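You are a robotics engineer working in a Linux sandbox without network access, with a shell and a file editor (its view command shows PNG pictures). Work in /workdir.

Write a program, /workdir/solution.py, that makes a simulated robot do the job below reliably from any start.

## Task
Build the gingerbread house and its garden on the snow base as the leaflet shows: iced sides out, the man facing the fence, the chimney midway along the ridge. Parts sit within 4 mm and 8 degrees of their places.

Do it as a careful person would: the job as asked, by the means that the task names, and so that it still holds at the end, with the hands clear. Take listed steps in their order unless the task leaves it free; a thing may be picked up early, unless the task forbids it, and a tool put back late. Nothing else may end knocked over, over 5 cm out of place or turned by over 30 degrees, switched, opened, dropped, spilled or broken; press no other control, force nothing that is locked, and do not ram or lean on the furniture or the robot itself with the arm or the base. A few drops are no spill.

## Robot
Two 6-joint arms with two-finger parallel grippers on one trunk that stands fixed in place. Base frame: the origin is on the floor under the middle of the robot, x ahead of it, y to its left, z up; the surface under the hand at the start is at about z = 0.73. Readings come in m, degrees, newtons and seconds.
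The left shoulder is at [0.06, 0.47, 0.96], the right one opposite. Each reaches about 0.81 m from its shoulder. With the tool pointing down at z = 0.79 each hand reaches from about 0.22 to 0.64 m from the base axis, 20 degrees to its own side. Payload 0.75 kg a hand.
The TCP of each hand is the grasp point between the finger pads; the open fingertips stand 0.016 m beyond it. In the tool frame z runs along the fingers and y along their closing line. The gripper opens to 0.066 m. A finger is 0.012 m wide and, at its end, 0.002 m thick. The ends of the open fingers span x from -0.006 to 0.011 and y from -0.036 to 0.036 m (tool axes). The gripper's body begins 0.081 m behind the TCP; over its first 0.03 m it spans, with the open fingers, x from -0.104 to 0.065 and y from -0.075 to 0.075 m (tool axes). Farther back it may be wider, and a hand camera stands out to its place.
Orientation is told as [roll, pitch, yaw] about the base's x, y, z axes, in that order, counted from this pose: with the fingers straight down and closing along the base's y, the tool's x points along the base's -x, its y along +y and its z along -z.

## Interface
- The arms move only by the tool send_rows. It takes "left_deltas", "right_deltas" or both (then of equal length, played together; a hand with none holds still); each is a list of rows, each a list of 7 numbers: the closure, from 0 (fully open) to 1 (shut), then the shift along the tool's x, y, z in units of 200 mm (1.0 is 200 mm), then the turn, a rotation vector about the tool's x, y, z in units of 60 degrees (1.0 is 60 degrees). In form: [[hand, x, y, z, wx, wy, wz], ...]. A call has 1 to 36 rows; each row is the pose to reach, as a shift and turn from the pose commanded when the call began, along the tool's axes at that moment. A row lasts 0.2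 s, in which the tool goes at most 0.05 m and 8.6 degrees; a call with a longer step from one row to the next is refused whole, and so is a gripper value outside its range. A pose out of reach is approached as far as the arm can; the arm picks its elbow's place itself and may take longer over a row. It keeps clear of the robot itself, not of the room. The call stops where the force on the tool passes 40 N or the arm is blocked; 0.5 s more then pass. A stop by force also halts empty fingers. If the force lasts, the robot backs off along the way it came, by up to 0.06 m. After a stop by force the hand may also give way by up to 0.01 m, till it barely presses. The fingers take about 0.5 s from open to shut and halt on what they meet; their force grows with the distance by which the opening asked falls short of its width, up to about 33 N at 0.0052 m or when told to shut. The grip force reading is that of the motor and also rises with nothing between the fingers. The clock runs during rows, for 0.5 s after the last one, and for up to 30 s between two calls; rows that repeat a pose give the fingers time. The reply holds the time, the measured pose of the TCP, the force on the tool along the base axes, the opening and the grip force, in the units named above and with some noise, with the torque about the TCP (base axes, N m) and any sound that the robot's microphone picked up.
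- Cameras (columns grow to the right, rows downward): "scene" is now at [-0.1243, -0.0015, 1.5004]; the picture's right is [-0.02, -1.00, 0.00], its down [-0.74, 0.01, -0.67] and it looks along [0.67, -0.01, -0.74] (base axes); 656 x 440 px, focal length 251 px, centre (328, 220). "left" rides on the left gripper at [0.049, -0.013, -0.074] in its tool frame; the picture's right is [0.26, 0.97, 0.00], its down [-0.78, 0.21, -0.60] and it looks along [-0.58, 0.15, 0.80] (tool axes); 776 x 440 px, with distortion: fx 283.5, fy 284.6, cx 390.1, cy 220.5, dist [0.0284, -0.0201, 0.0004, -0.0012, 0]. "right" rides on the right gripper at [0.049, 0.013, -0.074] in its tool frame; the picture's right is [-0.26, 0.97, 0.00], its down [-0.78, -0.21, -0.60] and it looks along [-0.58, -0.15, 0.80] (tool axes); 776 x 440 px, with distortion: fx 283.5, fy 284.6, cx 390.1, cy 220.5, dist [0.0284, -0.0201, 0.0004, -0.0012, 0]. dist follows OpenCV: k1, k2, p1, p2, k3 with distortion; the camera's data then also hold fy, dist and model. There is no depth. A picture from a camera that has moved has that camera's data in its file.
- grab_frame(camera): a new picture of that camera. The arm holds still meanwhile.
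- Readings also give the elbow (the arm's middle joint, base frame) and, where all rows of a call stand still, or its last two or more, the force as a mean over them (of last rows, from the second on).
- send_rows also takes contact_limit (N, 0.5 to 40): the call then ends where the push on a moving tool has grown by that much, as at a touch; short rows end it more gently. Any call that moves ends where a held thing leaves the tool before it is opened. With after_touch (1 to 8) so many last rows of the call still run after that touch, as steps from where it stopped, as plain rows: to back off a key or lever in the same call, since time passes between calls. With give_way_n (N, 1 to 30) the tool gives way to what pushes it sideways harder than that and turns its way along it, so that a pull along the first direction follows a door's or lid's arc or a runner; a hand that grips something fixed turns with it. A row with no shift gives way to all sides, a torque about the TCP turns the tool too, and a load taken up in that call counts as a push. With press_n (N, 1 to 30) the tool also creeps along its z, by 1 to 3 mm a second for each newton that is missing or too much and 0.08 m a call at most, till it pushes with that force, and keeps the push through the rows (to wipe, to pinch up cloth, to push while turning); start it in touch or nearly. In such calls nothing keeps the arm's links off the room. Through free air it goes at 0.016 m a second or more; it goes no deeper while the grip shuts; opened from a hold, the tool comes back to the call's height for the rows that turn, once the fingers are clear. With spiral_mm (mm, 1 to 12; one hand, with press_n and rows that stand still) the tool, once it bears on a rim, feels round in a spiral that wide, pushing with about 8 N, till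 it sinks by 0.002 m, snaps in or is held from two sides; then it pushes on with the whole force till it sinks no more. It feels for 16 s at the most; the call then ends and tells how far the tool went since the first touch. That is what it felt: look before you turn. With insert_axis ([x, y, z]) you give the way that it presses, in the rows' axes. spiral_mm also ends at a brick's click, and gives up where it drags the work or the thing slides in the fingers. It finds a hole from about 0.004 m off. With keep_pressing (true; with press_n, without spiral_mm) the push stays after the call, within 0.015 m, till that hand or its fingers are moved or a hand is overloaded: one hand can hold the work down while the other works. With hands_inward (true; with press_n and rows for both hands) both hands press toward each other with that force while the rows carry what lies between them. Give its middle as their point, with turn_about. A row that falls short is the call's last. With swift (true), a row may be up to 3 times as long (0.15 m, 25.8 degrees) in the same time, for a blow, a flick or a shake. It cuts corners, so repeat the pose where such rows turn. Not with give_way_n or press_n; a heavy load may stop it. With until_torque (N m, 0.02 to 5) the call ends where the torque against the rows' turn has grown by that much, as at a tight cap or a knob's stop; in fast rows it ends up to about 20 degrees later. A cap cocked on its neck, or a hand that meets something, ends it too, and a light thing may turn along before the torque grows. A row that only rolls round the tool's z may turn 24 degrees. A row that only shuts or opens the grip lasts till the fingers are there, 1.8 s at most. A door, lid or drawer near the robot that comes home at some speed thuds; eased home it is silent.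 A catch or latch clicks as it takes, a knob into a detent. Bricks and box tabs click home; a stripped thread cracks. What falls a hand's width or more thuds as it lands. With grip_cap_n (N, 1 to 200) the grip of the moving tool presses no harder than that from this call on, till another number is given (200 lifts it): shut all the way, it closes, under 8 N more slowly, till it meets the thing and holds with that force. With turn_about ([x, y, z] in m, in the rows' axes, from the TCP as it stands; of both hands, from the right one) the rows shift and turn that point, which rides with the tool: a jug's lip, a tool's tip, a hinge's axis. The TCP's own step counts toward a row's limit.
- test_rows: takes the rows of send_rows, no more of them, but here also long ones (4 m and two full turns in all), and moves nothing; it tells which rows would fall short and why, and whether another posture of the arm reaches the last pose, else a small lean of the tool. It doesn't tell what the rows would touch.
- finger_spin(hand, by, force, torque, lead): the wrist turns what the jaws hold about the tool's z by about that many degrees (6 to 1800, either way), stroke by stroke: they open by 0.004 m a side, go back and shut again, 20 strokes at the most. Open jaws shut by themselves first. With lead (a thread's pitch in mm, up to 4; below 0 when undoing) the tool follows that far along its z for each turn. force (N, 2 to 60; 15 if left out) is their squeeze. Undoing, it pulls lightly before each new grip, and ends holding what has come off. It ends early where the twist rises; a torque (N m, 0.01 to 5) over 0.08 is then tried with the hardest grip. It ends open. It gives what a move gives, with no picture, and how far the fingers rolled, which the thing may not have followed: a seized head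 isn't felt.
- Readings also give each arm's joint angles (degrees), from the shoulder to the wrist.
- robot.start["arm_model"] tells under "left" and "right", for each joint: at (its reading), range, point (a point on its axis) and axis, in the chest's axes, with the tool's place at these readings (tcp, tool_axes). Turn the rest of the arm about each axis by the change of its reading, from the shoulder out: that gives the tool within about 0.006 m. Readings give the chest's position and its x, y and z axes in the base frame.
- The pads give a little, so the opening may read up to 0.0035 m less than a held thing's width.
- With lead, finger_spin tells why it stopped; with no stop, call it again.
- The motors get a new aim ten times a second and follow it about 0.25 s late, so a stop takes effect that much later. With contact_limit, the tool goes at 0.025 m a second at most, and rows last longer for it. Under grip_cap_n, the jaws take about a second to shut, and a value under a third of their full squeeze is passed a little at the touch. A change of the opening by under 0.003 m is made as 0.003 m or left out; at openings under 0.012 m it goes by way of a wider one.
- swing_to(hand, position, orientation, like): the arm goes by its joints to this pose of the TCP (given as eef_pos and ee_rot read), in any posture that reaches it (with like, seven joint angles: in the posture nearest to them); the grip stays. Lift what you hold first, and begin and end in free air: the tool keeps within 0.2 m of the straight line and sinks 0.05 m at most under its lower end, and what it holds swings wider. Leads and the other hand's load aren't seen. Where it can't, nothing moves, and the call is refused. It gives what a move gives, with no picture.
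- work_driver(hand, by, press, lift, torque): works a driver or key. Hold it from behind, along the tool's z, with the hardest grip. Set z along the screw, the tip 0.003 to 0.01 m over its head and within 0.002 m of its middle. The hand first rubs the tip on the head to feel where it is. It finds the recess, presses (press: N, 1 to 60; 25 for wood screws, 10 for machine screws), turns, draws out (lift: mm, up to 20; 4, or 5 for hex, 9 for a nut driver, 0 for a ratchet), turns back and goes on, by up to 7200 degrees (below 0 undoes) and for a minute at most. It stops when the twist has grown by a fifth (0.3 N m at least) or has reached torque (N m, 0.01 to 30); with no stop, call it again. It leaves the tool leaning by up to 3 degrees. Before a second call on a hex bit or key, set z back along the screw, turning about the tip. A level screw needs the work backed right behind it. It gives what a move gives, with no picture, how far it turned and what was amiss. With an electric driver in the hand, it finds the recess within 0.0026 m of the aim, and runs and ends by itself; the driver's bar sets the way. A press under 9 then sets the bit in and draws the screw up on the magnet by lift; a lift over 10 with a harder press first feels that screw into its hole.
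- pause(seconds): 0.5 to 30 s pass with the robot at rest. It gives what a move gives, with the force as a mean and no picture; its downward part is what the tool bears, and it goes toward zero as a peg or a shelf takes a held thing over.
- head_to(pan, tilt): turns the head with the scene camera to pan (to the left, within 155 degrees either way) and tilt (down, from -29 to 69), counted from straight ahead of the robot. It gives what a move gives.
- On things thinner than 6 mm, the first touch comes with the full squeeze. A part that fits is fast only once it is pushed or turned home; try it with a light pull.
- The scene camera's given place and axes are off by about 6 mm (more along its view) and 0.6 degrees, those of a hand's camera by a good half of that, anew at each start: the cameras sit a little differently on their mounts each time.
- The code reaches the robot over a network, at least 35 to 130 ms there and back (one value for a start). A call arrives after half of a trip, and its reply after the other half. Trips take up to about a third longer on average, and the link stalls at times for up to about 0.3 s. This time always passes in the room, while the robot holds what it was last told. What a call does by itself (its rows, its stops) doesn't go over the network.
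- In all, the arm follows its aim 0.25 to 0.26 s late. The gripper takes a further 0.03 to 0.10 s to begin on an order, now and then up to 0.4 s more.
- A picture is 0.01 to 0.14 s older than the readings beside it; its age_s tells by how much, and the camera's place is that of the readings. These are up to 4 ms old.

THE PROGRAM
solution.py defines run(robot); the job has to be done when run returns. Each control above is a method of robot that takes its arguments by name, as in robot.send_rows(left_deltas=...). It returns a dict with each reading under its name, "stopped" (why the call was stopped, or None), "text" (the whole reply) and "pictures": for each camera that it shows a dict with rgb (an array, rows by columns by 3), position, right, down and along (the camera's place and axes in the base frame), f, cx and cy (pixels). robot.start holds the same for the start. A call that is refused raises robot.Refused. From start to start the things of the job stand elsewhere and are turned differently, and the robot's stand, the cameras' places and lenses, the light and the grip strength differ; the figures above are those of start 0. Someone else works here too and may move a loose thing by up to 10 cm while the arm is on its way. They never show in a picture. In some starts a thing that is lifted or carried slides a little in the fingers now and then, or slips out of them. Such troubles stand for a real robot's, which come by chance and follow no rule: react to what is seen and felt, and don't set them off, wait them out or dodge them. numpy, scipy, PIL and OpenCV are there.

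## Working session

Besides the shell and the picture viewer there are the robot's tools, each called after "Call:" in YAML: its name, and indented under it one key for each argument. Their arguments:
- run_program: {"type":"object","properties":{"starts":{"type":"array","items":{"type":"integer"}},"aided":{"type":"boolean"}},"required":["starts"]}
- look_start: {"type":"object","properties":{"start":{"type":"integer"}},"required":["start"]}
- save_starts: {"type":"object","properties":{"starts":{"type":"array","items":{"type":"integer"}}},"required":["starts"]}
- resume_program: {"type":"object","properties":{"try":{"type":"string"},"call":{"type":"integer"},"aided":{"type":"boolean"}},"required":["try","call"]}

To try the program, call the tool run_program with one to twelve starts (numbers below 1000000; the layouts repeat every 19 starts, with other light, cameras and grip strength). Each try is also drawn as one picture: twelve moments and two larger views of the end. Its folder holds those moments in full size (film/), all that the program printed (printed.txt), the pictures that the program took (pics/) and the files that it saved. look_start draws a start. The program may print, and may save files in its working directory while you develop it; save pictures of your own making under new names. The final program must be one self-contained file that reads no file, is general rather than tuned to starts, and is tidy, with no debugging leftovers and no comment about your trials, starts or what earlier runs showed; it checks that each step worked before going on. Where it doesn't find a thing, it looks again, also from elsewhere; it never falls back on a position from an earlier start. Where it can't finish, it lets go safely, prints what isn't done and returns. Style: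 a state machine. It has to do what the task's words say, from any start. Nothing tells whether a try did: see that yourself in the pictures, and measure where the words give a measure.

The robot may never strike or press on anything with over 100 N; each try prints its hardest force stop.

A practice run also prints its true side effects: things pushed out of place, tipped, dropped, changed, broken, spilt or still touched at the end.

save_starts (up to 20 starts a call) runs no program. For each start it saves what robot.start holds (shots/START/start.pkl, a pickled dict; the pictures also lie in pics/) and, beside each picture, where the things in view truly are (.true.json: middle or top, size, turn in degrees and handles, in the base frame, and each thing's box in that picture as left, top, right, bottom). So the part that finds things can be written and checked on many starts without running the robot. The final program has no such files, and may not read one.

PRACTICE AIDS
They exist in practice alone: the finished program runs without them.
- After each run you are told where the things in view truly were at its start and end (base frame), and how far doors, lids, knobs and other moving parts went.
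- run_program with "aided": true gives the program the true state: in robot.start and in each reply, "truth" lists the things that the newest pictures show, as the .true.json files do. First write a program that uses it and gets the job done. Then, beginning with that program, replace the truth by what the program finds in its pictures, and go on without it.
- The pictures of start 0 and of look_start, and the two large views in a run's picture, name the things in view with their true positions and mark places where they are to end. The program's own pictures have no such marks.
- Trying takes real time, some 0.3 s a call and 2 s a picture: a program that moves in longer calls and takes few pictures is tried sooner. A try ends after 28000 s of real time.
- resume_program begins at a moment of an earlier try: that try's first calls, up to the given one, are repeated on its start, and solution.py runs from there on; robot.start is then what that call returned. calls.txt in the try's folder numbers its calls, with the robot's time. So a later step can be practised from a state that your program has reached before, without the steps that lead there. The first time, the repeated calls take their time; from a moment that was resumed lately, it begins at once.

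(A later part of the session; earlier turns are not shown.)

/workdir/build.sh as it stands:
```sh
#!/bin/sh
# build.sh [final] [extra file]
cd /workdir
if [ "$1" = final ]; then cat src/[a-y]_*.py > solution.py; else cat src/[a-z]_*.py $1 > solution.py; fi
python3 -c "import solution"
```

```bash
cd /workdir; ls; ls src exp; cat exp/x_fact.py
```

```text
build.sh
crop.py
dev.py
dump.py
exp
mont.py
old
pics
res.py
runs
shots
show.py
solution.py
src
start0
sub.py
tmp
tr.py
exp:
arm.py
basefit.py
dbg1.py
dbg2.py
dry.py
e1.py
e2.py
e3.py
e4.py
e5.py
faces.py
fingfit.py
h1.py
hops.py
hops2.py
jumps.py
k1.py
k2.py
kin.py
lag.py
lib.py
lol1.py
lol2.py
lol3.py
lol4.sh
lolcases.py
lolchain.py
lolfeas.py
lolmap.py
nud.py
offs.py
only2.py
p1.py
p2.py
p3.py
pinchfeas.py
probe1.py
probe2.py
probe_fit.py
probe_fit2.py
probe_fit3.py
s1.py
t1.py
t2.py
t3.py
t4.py
taus.py
v1.py
v2.py
v3.py
v4.py
v5.py
vis.py
x_fact.py
x_lol.py
x_right.py
x_search.py
x_still.py
x_wrist.py

src:
a_geometry.py
b_shapes.py
c_vision.py
d_belief.py
e_world.py
f_motion.py
g_planning.py
h_builder.py
z_dev.py
def dev_setup(b):
    import json
    for s in b.spots:
        if s.kind != 'lollipop': s.tries = 99
    sw = [s for s in b.spots if s.kind == 'lollipop']
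    for s in sw: s.stopovers = ()
    rng = np.random.default_rng(int(abs(TAP.start['left_eef_pos'][0] * 1e4 + TAP.start['right_ee_rot'][1] * 770 + TAP.start['pictures']['scene']['rgb'].mean() * 1e3)))
    F = {}; count = [0]; out = open('trials.txt', 'w')
    old_choose, old_inspect = Builder.choose, Builder.inspect
    def choose(b):
        global ON_BALL
        F.clear(); F.update(deep=int(rng.integers(2)), h=float(rng.choice([1.5, 4.5, 8])), soft=int(rng.integers(2)), pause=int(rng.integers(2)), small=int(rng.integers(2)), off=float(rng.choice([-1.1, 0, 0, 1.1])))
        ON_BALL = shift(-TIP[0], 0, -3 if F['deep'] else -10); GRIP_FORCE['lollipop'] = 5 if F['soft'] else 12
        for k, s in enumerate(sw):
            s.let_go, s.depth, s.hover = shift(z=F['h']), 12 - F['h'], 30 - F['h']
            s.tries = 0
            s.done = k != count[0] % 2
            if s.done and s.part is None: s.done, s.tries = False, 99
        for k in list(b.attempts):
            if isinstance(k, tuple) and k[0] != 'slide': del b.attempts[k]
        return old_choose(b)
    def insert(b):
        hand, rig = b.hand, b.rig
        across = unit(hand.tool.world()[:3, 0] * (1, 1, 0))
        goal = b.seat()[:3, 3] + across * F['off']; ball = b.part.local[:3, 3]
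        for _ in range(5):
            left = (carry(hand.tool.world(), ball) - goal)[2]
            if left < 1.0: break
            arc = hand.joints.slopes(goal)[:, 1]
            rig.step(hand, np.eye(6)[1] * min(left, 3.0) / np.linalg.norm(arc), 4)
            rig.nudge(hand, ball, b.seat()[:3, 3], [Z], 0.8)
        b.study_seat()
        rig.nudge(hand, b.part.local[:3, 3], b.seat()[:3, 3] + across * F['off'], [Z])
        if F['pause']: rig.note(TAP.pause(seconds=2.5))
        B = inverse(b.world.base.world() @ b.spot.local); T = (B @ hand.tool.world())[:3, 0]
        R = turn(Z, -np.degrees(np.arctan2(T[1], T[0]))) @ B; held = b.part.local
        L = R @ hand.tool.world() @ held
        def true():
            t = [t for t in TRUTH['now'] if 'lolli' in t['name'] and np.linalg.norm(np.array(t['centre']) * 1000 - carry(inverse(B), (0, 0, -23))) < 15]
            return t[0]['tilt'] if t else -1
        F.update(spot=b.spot.name[0], hand=hand.name[0], ball=L[:3, 3].round(2).tolist(), tip=carry(L, (0, 0, -58))[:2].round(2).tolist(), az=round(np.degrees(np.arctan2(T[1], T[0]))),
                 tilt=round(np.degrees(np.arccos(-hand.tool.world()[2, 2]))), inhand=held[:3, 3].round(1).tolist(), opening=round(hand.opening, 1), t0=true(), n=TAP.n)
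        hand.held = None
        rig.grip(hand, 25.5 if F['small'] else 36)
        F.update(hop=(R @ hand.tool.world() @ held - L)[:3, 3].round(2).tolist(), t1=true(), R=R)
        hand.held = b.part
        return b.release
    def inspect(b):
        r = old_inspect(b)
        if 'R' in F:
            M = F.pop('R') @ b.part.world()
            F.update(lean=np.degrees(M[:2, 2]).round(1).tolist(), seen=bool(b.part.located))
            builtins.print(json.dumps(F), file=out, flush=True)
        count[0] += 1
        return r
    Builder.choose, Builder.insert, Builder.inspect = choose, insert, inspect
MAX_CALLS = 1150
PARTIAL = True
```

```bash
cd /workdir; cat src/h_builder.py
```

```text
# ---------------------------------------------------------------- the state machine

PARKED = {name: shift(250, side * 520, 1050) @ pose(FINGERS_DOWN) for name, side in zip(HANDS, (1, -1))}
HEAD_POSES = ((0, 48), (12, 42), (-12, 54))
GRIP_FORCE = {"wall": 20, "front gable": 20, "back gable": 20, "roof": 20, "lollipop": 12}
LIGHT_GRIP_FORCE = 15
PAD_STIFFNESS = 5.0  # N/mm; fingers that are told to shut fully meet a thin part with their whole force


def shake(count, degrees):
    """A small circling of the wrist over some rows, which dies away at the end."""
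    phase = np.arange(count) * 2 * np.pi / 4.5
    size = np.radians(degrees) * np.clip((count - 1 - np.arange(count)) / 2, 0, 1)
    return np.outer(size * np.cos(phase), np.eye(6)[3]) + np.outer(size * np.sin(phase), np.eye(6)[4])


def differ(a, b, distance, angle):
    return (np.array(gap(a, b)) > (distance, angle)).any()


class Builder:
    """Each state is a method that does one step, checks it and returns the next state."""

    def __init__(self, robot):
        self.world, self.spots, self.attempts = World(), leaflet(), Counter()
        self.rig = Rig(robot, self.world)
        self.wanted = self.spot = self.part = self.hand = self.grasp = self.hold = self.variant = self.search = None
        self.passes = self.jams = 0

    def run(self, state):
        while state:
            try:
                state = state()
            except Blocked as trouble:
                print("blocked:", trouble)
                state = self.back_off
            except Dropped:
                state = self.note_drop
        for spot in self.spots:
            if not spot.done:
                print("not done:", spot.name)

    # ---- helpers

    def may(self, attempt, times):
        """Counts an attempt, and tells whether it is within its allowance."""
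        self.attempts[attempt] += 1
        return self.attempts[attempt] <= times

    def travel(self, hand, goal, opening=None):
        """Takes a hand to a pose by a clear way; its fingers narrow at the start or widen at the end."""
        other = self.world.other(hand)
        try:
            path = route(self.rig, hand, goal)
        except Blocked:
            if other.held or goal is PARKED[hand.name]:
                raise
            self.park(other)
            path = route(self.rig, hand, goal)
        widen = opening is not None and opening > hand.opening + 2
        if opening is not None and not widen:
            self.rig.set_opening(hand, opening)
        if differ(hand.tool.world(), goal, 1, 1):
            self.rig.play({hand: paced(hand.name, path, 22.0 if hand.held else 35.0)})
        if widen:
            self.rig.grip(hand, opening)

    def park(self, *hands):
        for hand in sorted(hands, key=lambda hand: -hand.tool.world()[2, 3]):
            if gap(hand.tool.world(), PARKED[hand.name])[0] > 60:
                self.travel(hand, PARKED[hand.name])

    def withdraw(self, hand, way):
        tool = shift(*way) @ hand.tool.world()
        self.rig.glide(hand, leaned(hand, tool, tool[:3, 3], elbow=26.0)[0], pace=6.0)

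    def let_go(self, hand, opening):
        """Opens the fingers and draws them off the part."""
        hand.held = None
        self.rig.grip(hand, opening)
        self.withdraw(hand, -hand.tool.world()[:3, 2] * (hand.grasp.depth(self.part) + 15))

    def study(self, hands, *things):
        """Takes pictures with the hands' cameras; returns the evidence for each of the things."""
        for hand in hands:
            self.rig.look(hand)
            if not hand.held and hand.opening > 60 and hand.calibrations < 3:
                hand.calibrations += self.world.calibrate(hand)
        return [self.world.observe(hands, thing, self.world.slacks(thing)) for thing in things]

    def study_seat(self):
        """Looks with both hands' cameras; returns the evidence for the base and for the part."""
        landmarks = [spot.part for spot in self.spots if spot.done and spot in (*self.spot.mates, *self.spot.close)]
        evidence = self.study(list(self.world.hands.values()), self.world.base, *landmarks, self.part)
        return evidence[0], evidence[-1]

    def peer(self, points, weights, earlier):
        """Looks at weighted points from a side that earlier cameras didn't; returns the hand that looked."""
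        world = self.world
        for hand, tool in plan_look(world, points, weights, [camera[:3, 3] for camera in earlier])[:5]:
            with suppress(NoWay):
                self.travel(hand, tool, FULL_OPENING)
                self.study([hand], world.base, *world.racks.values(), world.mat)
                return hand
        raise NoWay("no view of the place")

    def watch(self, tools, place):
        """Sends the idle hand to where it sees the part at a place, clear of the other's poses."""
        for vantage in plan_watch(self.world, self.hand, self.part, place, tools)[:6]:
            with suppress(NoWay):
                return self.travel(self.world.other(self.hand), vantage, FULL_OPENING)

    def obstacles(self, part):
        return Obstacles(scenery(self.world, [part] + [spot.part for spot in self.spot.close if spot.done]))

    def targets(self):
        """The place that is to be filled, and the free ones where its part may stop over."""
        return [self.wanted] + [spot for spot in self.wanted.stopovers if not spot.done]

    def grip_tool(self, back=0.0):
        """The tool's pose for gripping the part, or so far back from it."""
        tool = taking(self.hand, self.part, self.grasp)[0] @ shift(z=-back)
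        return leaned(self.hand, tool, tool[:3, 3], elbow=28.0)[0]

    def seat(self, back=0.0):
        """The part's pose so far back from where it is to be let go."""
        return self.world.base.world() @ shift(*self.spot.drift()) @ self.spot.short(self.variant, back)

    def seat_tool(self, back):
        tool = self.seat(back) @ inverse(self.part.local)
        return leaned(self.hand, tool, carry(self.seat(back), self.spot.lead), elbow=24.0)[0]

    def short_of_seat(self):
        """How far the held part's lead is from its seat: along its way in, and across it."""
        miss = carry(inverse(self.seat()) @ self.part.world(), self.spot.lead) - self.spot.lead
        return -miss @ self.spot.way, np.linalg.norm(np.cross(miss, self.spot.way))

    def hold_changed(self):
        return differ(inverse(self.hold) @ shift(*TIP), inverse(self.part.local) @ shift(*TIP), 4, 8)

    def way_out(self):
        """The direction in which the part comes free."""
        seated = max(self.spot.error(self.part, self.world.base)) < 20
        return -self.part.world()[:3, :3] @ self.spot.way if seated else Z

    def onward(self):
        return self.steer if self.world.holder() else self.choose

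    # ---- states: getting ready

    def survey(self):
        """Finds the mat, the racks and the base in the head's picture, from another angle if need be."""
        world = self.world
        if not self.may("survey", 8):
            return self.finish
        self.park(*world.hands.values())
        head = self.rig.look_around(*HEAD_POSES[(self.attempts["survey"] - 1) % len(HEAD_POSES)])
        world.observe([head], world.mat)
        for thing in (*world.racks.values(), world.base):
            if not thing.located or world.observe([head], thing, world.slacks(thing)[:2]) < -2:
                guesses = [shift(x, y) @ thing.local for x, y in disc(0, 0, 75, 8)]
                guesses += [thing.local @ turn(Z, yaw) for yaw in range(0, 360, 20) if thing is world.base or not yaw]
                thing.located = world.hunt([head], thing, guesses, lying(45, 7)) > 5 or thing is not world.base
        if not world.base.located:
            return self.survey
        return self.steer if world.holder() else self.take_bearings

    def take_bearings(self):
        """Learns each arm's errors by looking at its rack and at the base."""
        world = self.world
        for hand, rack in zip(world.hands.values(), world.racks.values()):
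            for thing, height, swivel in ((rack, 200, 0), (world.base, 150, 35), (world.base, 110, -35)):
                point = thing.world()[:3, 3] - 45 * unit((thing.centre() - SHOULDER[hand.name]) * (1, 1, 0))
                built = thing is world.base and any(spot.done for spot in self.spots)
                self.travel(hand, above(hand, point, height + 90 * built, swivel), FULL_OPENING)
                evidence, = self.study([hand], thing)
            if evidence <= 0:
                world.base.located = False
                return self.survey
            self.park(hand)
        return self.choose

    def choose(self):
        """Takes up the leaflet's next step, with the part and the grasp that suit it best."""
        world = self.world
        due = (spot for spot in self.spots if not spot.done and all(mate.done for mate in spot.mates))
        spot = self.spot = self.wanted = next((spot for spot in due if spot.tries < spot.most_tries), None)
        if spot is None:
            return self.review if self.may("review", 2) else self.finish
        used = [other.part for other in self.spots if other.done]
        parts = [part for part in world.parts if part.name == spot.kind and part not in used]
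        self.part = next((part for part in parts if not part.located and part.searches < 2), None)
        if self.part:
            return self.begin_search
        parts = [part for part in parts if part.located]
        if parts and differ(world.base.world(), stage(world, spot.hand), 22, 8) and self.may(("slide", spot.hand), 6):
            return self.slide_base
        spot.tries += 1
        self.passes = 0
        plans = [(*plan_pick(world, part, spot, self.obstacles(part)), part) for part in parts]
        _, found, part = min(plans, key=lambda plan: plan[0] - 50 * (plan[2] is spot.part), default=(0, None, None))
        if found is None:
            return self.choose
        spot.part, self.part, (self.hand, self.grasp) = part, part, found
        return self.approach

    def slide_base(self):
        """Turns and shifts the base toward where the hand that builds next can reach all places."""
        world, rig = self.world, self.rig
        path, pins = plan_slide(world, stage(world, self.spot.hand), self.spots)
        self.park(*world.hands.values())
        for pin in pins:
            for height in (45, 16):
                self.travel(pin.hand, shift(z=height) @ pin.tool(world.base.world()), 0.0)
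                if self.study([pin.hand], world.base)[0] <= 0:
                    return self.survey
            over = shift(z=10) @ pin.tool(world.base.world())
            rig.settle(pin.hand, over, TIP, (2, 1, 3))
            rig.glide(pin.hand, shift(z=-13) @ over, pace=4.0, free=False)
        path = [world.base.world() @ inverse(path[0]) @ base for base in path]
        goal = path[-1]
        for _ in range(2):
            rig.play({pin.hand: [pin.hand.solve(shift(z=-2.5) @ pin.tool(base)) for base in path] for pin in pins}, False)
            world.base.settle(world.mat, inverse(world.mat.world()) @ goal, lying(8, 4))
            if self.study([pin.hand for pin in pins], world.base)[0] <= 0 or not differ(world.base.world(), goal, 8, 3):
                break
            onward = goal @ inverse(world.base.world()) @ path[-1]
            path = [blend(path[-1], onward, share) for share in (0.3, 0.6, 0.9)]
        rig.play({pin.hand: paced(pin.hand.name, rig.line(pin.hand, shift(z=35) @ pin.hand.tool.world()), 8.0)
                  for pin in pins})
        evidence, = self.study([pin.hand for pin in pins], world.base)
        self.park(*world.hands.values())
        return self.choose if evidence > 0 else self.survey

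    # ---- states: finding a part

    def begin_search(self):
        """Takes hints from the head's picture of where a missing part may be."""
        world, part = self.world, self.part
        part.searches += 1
        self.park(*world.hands.values())
        head = self.rig.look_around()
        for thing in (world.mat, world.base):
            world.observe([head], thing)
        self.search = Search(world, part, world.clues(head))
        return self.scan

    def scan(self):
        """Looks over the likeliest part of the table for a patch of the missing part's colour."""
        search = self.search
        if len(search.cameras) >= 5:
            return self.choose
        hand = self.peer(search.points, search.weights, search.cameras)
        return self.examine if search.take_in(self.world.clues(hand)) else self.scan

    def examine(self):
        """Looks at a patch from two more sides, and works out how the part lies there."""
        world, part, spot = self.world, self.part, self.spot
        clues, near = [self.search.clues], self.search.patches[-1]
        points = near + lifted(disc(0, 0, part.radius * 0.4, 8), 4)
        for _ in range(2):
            clues.append(world.clues(self.peer(points, np.ones(len(points)), [clue.camera for clue in clues])))
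        part.located = world.identify(part, clues, near) > 8
        if not part.located:
            return self.scan
        if max(spot.error(part, world.base)) > 12:
            return self.choose
        part.settle(world.base, inverse(world.base.world()) @ part.world(), spread(2, 3), shift(*part.middle))
        spot.part = part
        return self.inspect

    # ---- states: taking a part

    def approach(self):
        """Looks at the part from some way off and from just over it."""
        world, hand, part = self.world, self.hand, self.part
        giver, before = world.holder(), part.local
        for back, least in ((45, -3), (8, 0)):
            self.travel(hand, self.grip_tool(self.grasp.depth(part) + back), self.grasp.opening)
            things = [part] if giver else [part.parent, part]
            evidence = self.study([hand, giver] if giver else [hand], *things)
            if evidence[-1] <= least and not giver:
                if evidence[0] < -5 and self.may(("survey for", part), 1):
                    return self.survey
                part.located, part.searches = False, 0
                return self.choose
            if differ(before @ shift(*part.middle), part.local @ shift(*part.middle), 9, 15):
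                return self.onward()
        return self.grip

    def grip(self):
        """Closes on the part, gets it clear and sees how it sits between the fingers."""
        hand, part, grasp, rig = self.hand, self.part, self.grasp, self.rig
        giver, tool, way_out = self.world.holder(), self.grip_tool(), self.way_out()
        rig.glide(hand, tool @ shift(z=-6), pace=8.0)
        if grasp.sink:
            rig.settle(hand, tool @ shift(z=-6), TIP, (2, 1, 3))
            rig.glide(hand, shift(z=-grasp.sink) @ tool, pace=3.0, free=False)
        else:
            rig.glide(hand, tool, pace=4.0)
            rig.settle(hand, tool, TIP, (1.5, 1.2, 1.5), 2)
        hand.held, hand.grasp = giver and part, grasp
        force = GRIP_FORCE.get(part.name, LIGHT_GRIP_FORCE)
        with suppress(Blocked):
            rig.grip(hand, min(grasp.width, 6) - force / PAD_STIFFNESS, grip_cap_n=force)
        if not (hand.grips() and -7 < hand.opening - grasp.width < 5):
            self.let_go(hand, grasp.opening)
            return self.onward()
        planned = grasp.tool @ shift(*TIP)
        slip = to_twist(inverse(planned) @ inverse(part.world()) @ hand.tool.world() @ shift(*TIP))
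        held = planned @ from_twist(slip * ((1, 0, 1, 1, 1, 1) if part.name == "lollipop" else (1, 0, 1, 0, 1, 0)))
        doubt = spread((1.2, 0.3, 1.2), (2, 2, 1) if grasp.final else 5)
        part.settle(hand.tool, shift(*TIP) @ inverse(held), doubt, held)
        hand.held = part
        if giver:
            self.let_go(giver, giver.grasp.opening)
        else:
            self.withdraw(hand, way_out * (40 if part.name == "lollipop" else max(32, self.spot.depth + 8)))
        self.study([hand, giver] if giver else [hand], part)
        return self.steer

    def steer(self):
        """Decides whether the part can go to its place as it is held."""
        hand = self.hand = self.world.holder()
        self.hold, self.jams = self.part.local, 0
        if not self.may(("steer", self.wanted, self.wanted.tries), 10):
            return self.set_down
        hold = Grasp(inverse(self.hold), hand.grasp.width, 0.0)
        for spot in self.targets() if hand.grasp.final else ():
            self.variant = placing(self.world, hand, spot, hold, self.obstacles(self.part))[1]
            if self.variant is not None:
                self.spot = spot
                return self.bring
        return self.hand_over if self.passes < 6 else self.set_down

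    def hand_over(self):
        """Holds the part out to the other hand, for a better grasp."""
        giver, taker = self.hand, self.world.other(self.hand)
        self.passes += 1
        plans = (plan_handover(self.world, giver, spot, self.obstacles(self.part)) for spot in self.targets())
        found = next(filter(None, plans), None)
        if found is None:
            return self.set_down
        self.park(taker)
        self.travel(giver, found[1] @ inverse(self.part.local))
        self.hand, self.grasp = taker, found[0]
        return self.approach

    # ---- states: putting a part in its place

    def bring(self):
        """Makes sure that the base is still there, and carries the part to over its place."""
        if self.world.match(self.rig.look_around(), self.world.base, lying(3, 1)).evidence < -5:
            return self.survey
        self.travel(self.hand, self.seat_tool(self.spot.hover))
        return self.post

    def post(self):
        """Sends the idle hand to where it can watch the part go in, and checks how the part is held."""
        world, hand, part, spot = self.world, self.hand, self.part, self.spot
        tools = [self.seat_tool(back) for back in (spot.depth + 6, 0, spot.hover + 40)]
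        tools.append(tools[1] @ shift(z=-hand.grasp.depth(part) - 20))
        self.watch(tools, self.seat(spot.depth + 6))
        base_seen, part_seen = self.study_seat()
        if base_seen <= 0:
            return self.survey
        if part_seen <= 0 or part.strayed:
            part_seen, part.strayed = world.rethink_hold(hand), False
        return self.align if part_seen > 0 and not self.hold_changed() else self.steer

    def align(self):
        """Lines the part up by eye, just short of where it engages."""
        hand, spot, rig = self.hand, self.spot, self.rig
        if spot.hover > spot.depth + 25 and not self.jams:
            rig.glide(hand, self.seat_tool(spot.hover - 5), pace=5.0)
        rig.glide(hand, self.seat_tool(spot.depth + 6), pace=5.0)
        if self.study_seat()[1] <= 0 or self.hold_changed():
            self.withdraw(hand, self.way_out() * 12)
            return self.steer
        for back in (3, 2.5, 2):
            rig.glide(hand, self.seat_tool(spot.depth + back), pace=3.0)
            if self.short_of_seat()[1] < 2:
                break
        lead, mouth = carry(self.part.local, spot.lead), carry(self.seat(spot.depth), spot.lead)
        if spot.kind != "lollipop":
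            rig.nudge(hand, lead, mouth, [self.seat()[:3, :3] @ spot.way])
            return self.insert
        rig.dip(hand, lead, mouth, 3.5)
        left, aside = self.short_of_seat()
        if left < spot.depth - 1.5 and aside < 4:
            return self.insert
        return self.align if self.may(("dip", spot, spot.tries), 8) else self.steer

    def insert(self):
        """Eases the part home in short pushes with a slight shake, and sees whether it is home."""
        hand, spot, rig = self.hand, self.spot, self.rig
        stalls, left = 0, self.short_of_seat()[0]
        while left > 0.7 and stalls < 2:
            entering = left > spot.depth - 4 or stalls
            path = paced(hand.name, rig.line(hand, self.seat_tool(max(left - 8, -1.5))), 1.0 if entering else 2.5)
            path += path[-1:] * 6 * stalls
            rig.play({hand: path}, False, shake(len(path), (0.3 + 0.15 * (self.jams + stalls)) * bool(entering)))
            before, left = left, self.short_of_seat()[0]
            stalls = stalls + 1 if left > before - 3 else 0
        self.world.belief.loosen(self.world.base, lying(0.7, 0.3))
        if self.study_seat()[1] < -3:
            self.withdraw(hand, self.way_out() * (spot.depth + 6))
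            return self.steer
        self.jams += 1
        left = self.short_of_seat()[0]
        engaged = left < spot.depth - 4
        if left < 2.5 or engaged and self.jams > 4:
            return self.balance if spot.kind == "lollipop" else self.release
        if self.jams > 4:
            self.withdraw(hand, self.way_out() * 15)
            return self.steer
        return self.insert if engaged and self.jams % 2 else self.align

    def balance(self):
        """Centres a lollipop's ball over its wide hole, so that it stands on its tip when it is let go."""
        self.rig.nudge(self.hand, self.part.local[:3, 3], self.seat()[:3, 3], [Z])
        return self.release

    def release(self):
        """Opens the fingers as far as there is room, and draws them off the part."""
        hand, part, width = self.hand, self.part, self.hand.grasp.width
        obstacles = Obstacles(scenery(self.world, [part]))
        opening = next((width + more for more in (14, 11)
                        if obstacles.clearance(gripper(hand.tool.world(), width + more)) > 2), width + 7)
        doubt = spread((0.8, 0.8, 0.4), 6) if part.name == "lollipop" else spread(1.2, 2.5)
        part.settle(self.world.base, shift(*self.spot.drift()) @ self.variant, doubt, shift(*self.spot.lead))
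        self.let_go(hand, opening)
        return self.inspect

    def inspect(self):
        """Checks that the part sits as the leaflet shows."""
        part, spot = self.part, self.spot
        part.located, part.searches = self.study_seat()[1] > 0, 0
        distance, angle = spot.error(part, self.world.base)
        spot.done = spot is self.wanted and part.located and distance < 3.2 and angle < spot.slant
        if not spot.done and part.located and spot.kind == "roof" and distance < 12 and self.may((spot, spot.tries), 2):
            return self.press
        return self.choose

    def press(self):
        """Presses a roof panel that stands proud down onto its pegs."""
        hand, rig = self.world.hands[self.spot.hand], self.rig
        point = carry(self.part.world(), (0, 58, 3))
        tool = above(hand, point, 0.0) @ shift(*-TIP)
        self.travel(hand, shift(z=30) @ tool, 0.0)
        self.study_seat()
        point, before = carry(self.part.world(), (0, 58, 3)), point
        rig.glide(hand, shift(*point - before + 4 * Z) @ tool, pace=6.0)
        goal = carry(self.world.base.world() @ self.spot.local, (0, 58, 3)) - 3 * Z
        path = paced(hand.name, rig.line(hand, shift(*goal - before) @ tool), 2.0)
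        rig.play({hand: path + path[-1:] * 6}, False, shake(len(path) + 6, 0.4))
        self.withdraw(hand, 40 * Z)
        self.part.settle(self.world.base, self.spot.local, spread(1.5, 3), shift(*self.spot.lead))
        return self.inspect

    def review(self):
        """Looks the work over from three sides, and takes up again what has been disturbed."""
        world, cameras = self.world, []
        done = [spot for spot in self.spots if spot.done]
        evidence = np.zeros(len(done))
        for _ in range(3 * bool(done)):
            points = np.array([spot.part.centre() + 12 * Z for spot in done])
            hand = self.peer(points, 1 / (1 + evidence.clip(0) / 10), cameras)
            cameras.append(hand.camera.world())
            evidence += [world.observe([hand], spot.part, world.slacks(spot.part)) for spot in done]
        for spot, seen in zip(done, evidence):
            distance, angle = spot.error(spot.part, world.base)
            if (seen < -8 or distance > 4 or angle > spot.slant + 1.5) and not any(spot in other.mates for other in done):
                spot.done, spot.part.located = False, seen > 0
        return self.finish if all(spot.done for spot in done) else self.choose

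    # ---- states: mishaps and the end

    def note_drop(self):
        """Gives up a part that has left the fingers as missing, near where it fell."""
        self.world.lose(self.part)
        for hand in self.world.hands.values():
            hand.held = None
        self.withdraw(self.hand, 25 * Z)
        return self.choose

    def set_down(self):
        """Lowers the held part onto a free patch and lets go of it."""
        hand = self.world.holder()
        found = plan_set_down(self.world, hand)
        if found is None:
            raise NoWay("no free patch to set the part down on")
        self.travel(hand, shift(z=30) @ found[0])
        self.rig.glide(hand, found[0], pace=4.0, free=False)
        self.world.lose(self.part)
        self.let_go(hand, hand.grasp.opening)
        return self.choose

    def back_off(self):
        """Draws both hands back from whatever stopped them."""
        if not self.may("mishap", 30):
            return self.finish if self.may("finish", 3) else None
        for hand in self.world.hands.values():
            with suppress(Blocked):
                self.withdraw(hand, 35 * (self.way_out() if hand.held else unit(Z - 2 * hand.tool.world()[:3, 2])))
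        return self.onward()

    def finish(self):
        """Lets go of what is still held, and takes the hands clear."""
        if self.world.holder():
            self.set_down()
        self.park(*self.world.hands.values())


def run(robot):
    builder = Builder(robot)
    builder.run(builder.survey)
```

```bash
cd /workdir; ./build.sh exp/x_fact.py; grep -n "MAX_CALLS" solution.py | head; cat src/f_motion.py
```

```text
2550:        if TAP.n > globals().get('MAX_CALLS', 1600): return None
2668:MAX_CALLS = 1150
# ---------------------------------------------------------------- driving the arms

class Dropped(Exception):
    """What a hand held has left it."""


class Blocked(Exception):
    """A move was stopped."""


class NoWay(Blocked):
    """No way was found for a move, so it wasn't begun."""


def read_joints(reply, hand):
    """Joint angles, sharpened by the finer reading of the tool's pose."""
    q = np.radians(np.delete(reply[hand + "_joint angles"], 2)) * JOINT_SIGNS[hand]
    turned = Rotation.from_euler("xyz", reply[hand + "_ee_rot"], degrees=True).as_matrix()
    tool, model = pose(turned @ FINGERS_DOWN, np.array(reply[hand + "_eef_pos"]) * 1000), forward(hand, q)
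    weights = np.repeat([1 / 0.1, 1 / np.radians(0.05)], 3)
    slopes = adjoint(inverse(model)) @ joint_twists(hand, q) * weights[:, None]
    system = np.r_[slopes, np.eye(6) / np.radians(0.04)]
    return q + np.linalg.lstsq(system, np.r_[to_twist(inverse(model) @ tool) * weights, np.zeros(6)])[0]


def lag(hand, q, way):
    """How far each joint's aim must lie from where it is to stop, given its way (-1, 0 or 1)."""
    tool, points, _ = chain(hand, q)
    levers = np.diff([points[1], points[2], points[3], tool[:3, 3]], axis=0) @ spin(Z * q[0])[:, 0]
    load = levers @ (1, 0.7, 0.15) / 1000
    ahead = np.array([0.12, 0.15 - 1.2 * load, -0.15, 0.15, 0.12, 0.1])
    back = np.array([-0.12, -0.35 - 4.0 * load, -0.75, -0.15, -0.24, -0.1])
    return np.radians((ahead + back) / 2 + way * (ahead - back) / 2)


def rows_between(hand, a, b, pace):
    """How many rows (a fraction) the way between two joint poses takes at a pace in mm a row."""
    distance, angle = gap(forward(hand, a), forward(hand, b))
    return max(distance / pace, angle / 7.0, np.degrees(np.abs(b - a).max()) / 9.0)


def paced(hand, path, pace):
    """Resamples a path of joint poses into rows that start and end gently."""
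    marks = np.cumsum([0] + [rows_between(hand, a, b, pace) + 1e-9 for a, b in zip(path, path[1:])])
    ramp = [0.35, 0.7] if marks[-1] > 2.5 else []
    steps = np.array(ramp + [1] * max(1, int(np.ceil(marks[-1] - 2 * sum(ramp)))) + ramp[::-1])
    at = np.cumsum(steps) / steps.sum() * marks[-1]
    return list(np.array([np.interp(at, marks, column) for column in np.array(path).T]).T)


class Rig:
    """Plays joint paths on the robot, making up for the joints' sag and friction."""

    def __init__(self, robot, world):
        self.robot, self.world = robot, world
        self.closure = dict.fromkeys(HANDS, 0.0)
        self.way = {name: np.zeros(6) for name in HANDS}
        self.note(robot.start)
        self.aim = {name: self.resting_aim(hand) for name, hand in world.hands.items()}
        for name, hand in world.hands.items():
            hand.view = View(robot.start["pictures"][name])

    def note(self, reply):
        for name, hand in self.world.hands.items():
            hand.place_at(read_joints(reply, name))
            hand.opening, hand.squeeze = reply[name + "_opening"] * 1000, reply[name + "_gripper_force"]

    def resting_aim(self, hand):
        return hand.joints.read + lag(hand.name, hand.joints.read, self.way[hand.name])

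    def aims_for(self, hand, path):
        aims, last, way = [], hand.joints.read.copy(), self.way[hand.name]
        for q in path:
            changed = ((q - last) * way > 0) | (np.abs(q - last) > np.radians(0.12))
            way[changed], last[changed] = np.sign(q - last)[changed], q[changed]
            aims.append(q + lag(hand.name, q, way))
        return aims

    def play(self, paths, free=True, shakes=None):
        """Moves hands through rows of joint poses; in free air it learns from where they stop."""
        if any(q is None for path in paths.values() for q in path):
            raise NoWay("out of reach")
        count = max(len(path) for path in paths.values())
        before = {hand: hand.joints.read for hand in paths}
        aims = {hand: np.array(self.aims_for(hand, path + path[-1:] * (count - len(path))))
                + (0 if shakes is None else shakes) for hand, path in paths.items()}
        self.send(aims)
        for hand in paths:
            moved = np.abs(hand.joints.read - before[hand]) > np.radians(0.15)
            error = self.resting_aim(hand) - self.aim[hand.name]
            slack = np.abs(lag(hand.name, hand.joints.read, 1) - lag(hand.name, hand.joints.read, -1))
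            stuck = np.where(error * self.way[hand.name] < 0, error, error - error.clip(-slack, slack))
            self.aim[hand.name] = self.aim[hand.name] + free * 0.7 * np.where(moved, error, stuck)

    def send(self, aims):
        rows, last = {hand: [] for hand in aims}, {hand: self.aim[hand.name] for hand in aims}
        for step in zip(*aims.values()):
            sizes = [gap(forward(hand.name, last[hand]), forward(hand.name, q)) for hand, q in zip(aims, step)]
            parts = int((np.array(sizes) / (48, 8.2)).max()) + 1
            for hand, q in zip(aims, step):
                rows[hand] += list(np.linspace(last[hand], q, parts + 1)[1:])
                last[hand] = q
        for first in range(0, len(rows[hand]), 36):
            self.call({hand: some[first:first + 36] for hand, some in rows.items()})

    def call(self, aims, **options):
        deltas = {}
        for hand, some in aims.items():
            origin = inverse(forward(hand.name, self.aim[hand.name]))
            units = np.repeat([200, np.radians(60)], 3)
            deltas[hand.name + "_deltas"] = [
                [self.closure[hand.name], *(to_twist(origin @ forward(hand.name, q)) / units).tolist()] for q in some]
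            self.aim[hand.name] = some[-1]
        try:
            reply = self.robot.send_rows(**deltas, **options)
        except self.robot.Refused as refusal:
            reply = dict(self.robot.pause(seconds=0.5), stopped=str(refusal))
        self.note(reply)
        trouble = reply["stopped"]
        for hand in aims:
            if reply["stopped"] or hand.name + " hand out of reach" in reply["text"]:
                short = gap(forward(hand.name, self.aim[hand.name]), forward(hand.name, self.resting_aim(hand)))
                trouble = trouble or (short[0] > 10 or short[1] > 4) and "the arm fell short"
                self.way[hand.name][:] = 0
                self.aim[hand.name] = self.resting_aim(hand)
        if self.world.holder() and not any(hand.held and hand.grips() for hand in self.world.hands.values()):
            raise Dropped()
        if trouble:
            raise Blocked(trouble)

    def set_opening(self, hand, opening):
        """The fingers go to this opening during the hand's next move."""
        self.closure[hand.name] = float(np.clip(1 - opening / FULL_OPENING, 0, 1))

    def grip(self, hand, opening, **options):
        self.set_opening(hand, opening)
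        self.call({hand: [self.aim[hand.name]]}, **options)

    def line(self, hand, goal, start=None):
        """Joint poses along a straight line of the tool."""
        origin = hand.tool.world() if start is None else start
        count = int(max(np.array(gap(origin, goal)) / (10, 4))) + 1
        path = [hand.solve(blend(origin, goal, k / count)) for k in range(count + 1)]
        path[0] = hand.joints.read if start is None else path[0]
        if any(q is None for q in path) or np.abs(np.diff(path, axis=0)).max() > 1.5:
            raise NoWay("out of reach")
        return path

    def glide(self, hand, goal, pace=12.0, free=True):
        self.play({hand: paced(hand.name, self.line(hand, goal), pace)}, free)

    def settle(self, hand, tool, point, tolerance, tries=3):
        """Corrects the tool's pose until a point on it is within a tolerance along its axes."""
        for _ in range(tries):
            miss = carry(inverse(tool) @ hand.tool.world(), point) - point
            if (np.abs(miss) < tolerance).all():
                break
            self.glide(hand, tool, pace=4.0)

    def step(self, hand, step, rows=1):
        """Turns some joints a little; the others' aims go to the middle of their friction, so that they stay put."""
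        before = self.resting_aim(hand)
        self.way[hand.name] = np.sign(step) * (np.abs(step) > np.radians(0.02))
        start = self.aim[hand.name] + self.resting_aim(hand) - before
        self.call({hand: list(np.linspace(start, start + step, rows + 1)[1:])})

    def nudge(self, hand, point, goal, ways, tolerance=0.6):
        """Brings a point on the tool onto a line or plane through a goal by the wrist, whose steps are the finest."""
        across = np.linalg.svd(np.array(ways))[2][len(ways):]
        for _ in range(6):
            at = carry(hand.tool.world(), point)
            miss, slopes = across @ (goal - at), across @ hand.joints.slopes(at) * (0, 0, 0, 1, 1, 0)
            if np.linalg.norm(miss) < tolerance:
                break
            step = slopes.T @ np.linalg.solve(slopes @ slopes.T + 60 ** 2 * np.eye(len(miss)), miss)
            self.step(hand, 0.7 * step.clip(-0.012, 0.012))

    def dip(self, hand, point, goal, beyond):
        """Lowers a point on the tool through a goal by the shoulder alone, so that it keeps to a true arc."""
        arc, pushes = hand.joints.slopes(goal)[:, 1], 0
        for _ in range(6):
            left = (goal - carry(hand.tool.world(), point)) @ unit(arc)
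            pushes += left < 1
            if left < -0.7 * beyond or pushes > 2:
                break
            if left >= 1:
                self.nudge(hand, point, goal, [arc], 0.8)
            self.step(hand, np.eye(6)[1] * min(left + beyond, 3.5) / np.linalg.norm(arc), 4)

    def look(self, hand):
        hand.view = View(self.robot.grab_frame(camera=hand.name)["pictures"][hand.name])
        read = backward(hand.name, hand.view.stated @ inverse(camera_mount(hand.name)))
        if read is not None and np.abs(read - hand.joints.read).max() < np.radians(2):
            hand.place_at(read)

    def look_around(self, *pan_and_tilt):
        if pan_and_tilt:
            self.note(self.robot.head_to(pan=pan_and_tilt[0], tilt=pan_and_tilt[1]))
        head = self.world.head
        head.view = View(self.robot.grab_frame(camera="scene")["pictures"]["scene"])
        head.camera.settle(None, head.view.stated, spread((6, 6, 10), 0.6))
        return head
```

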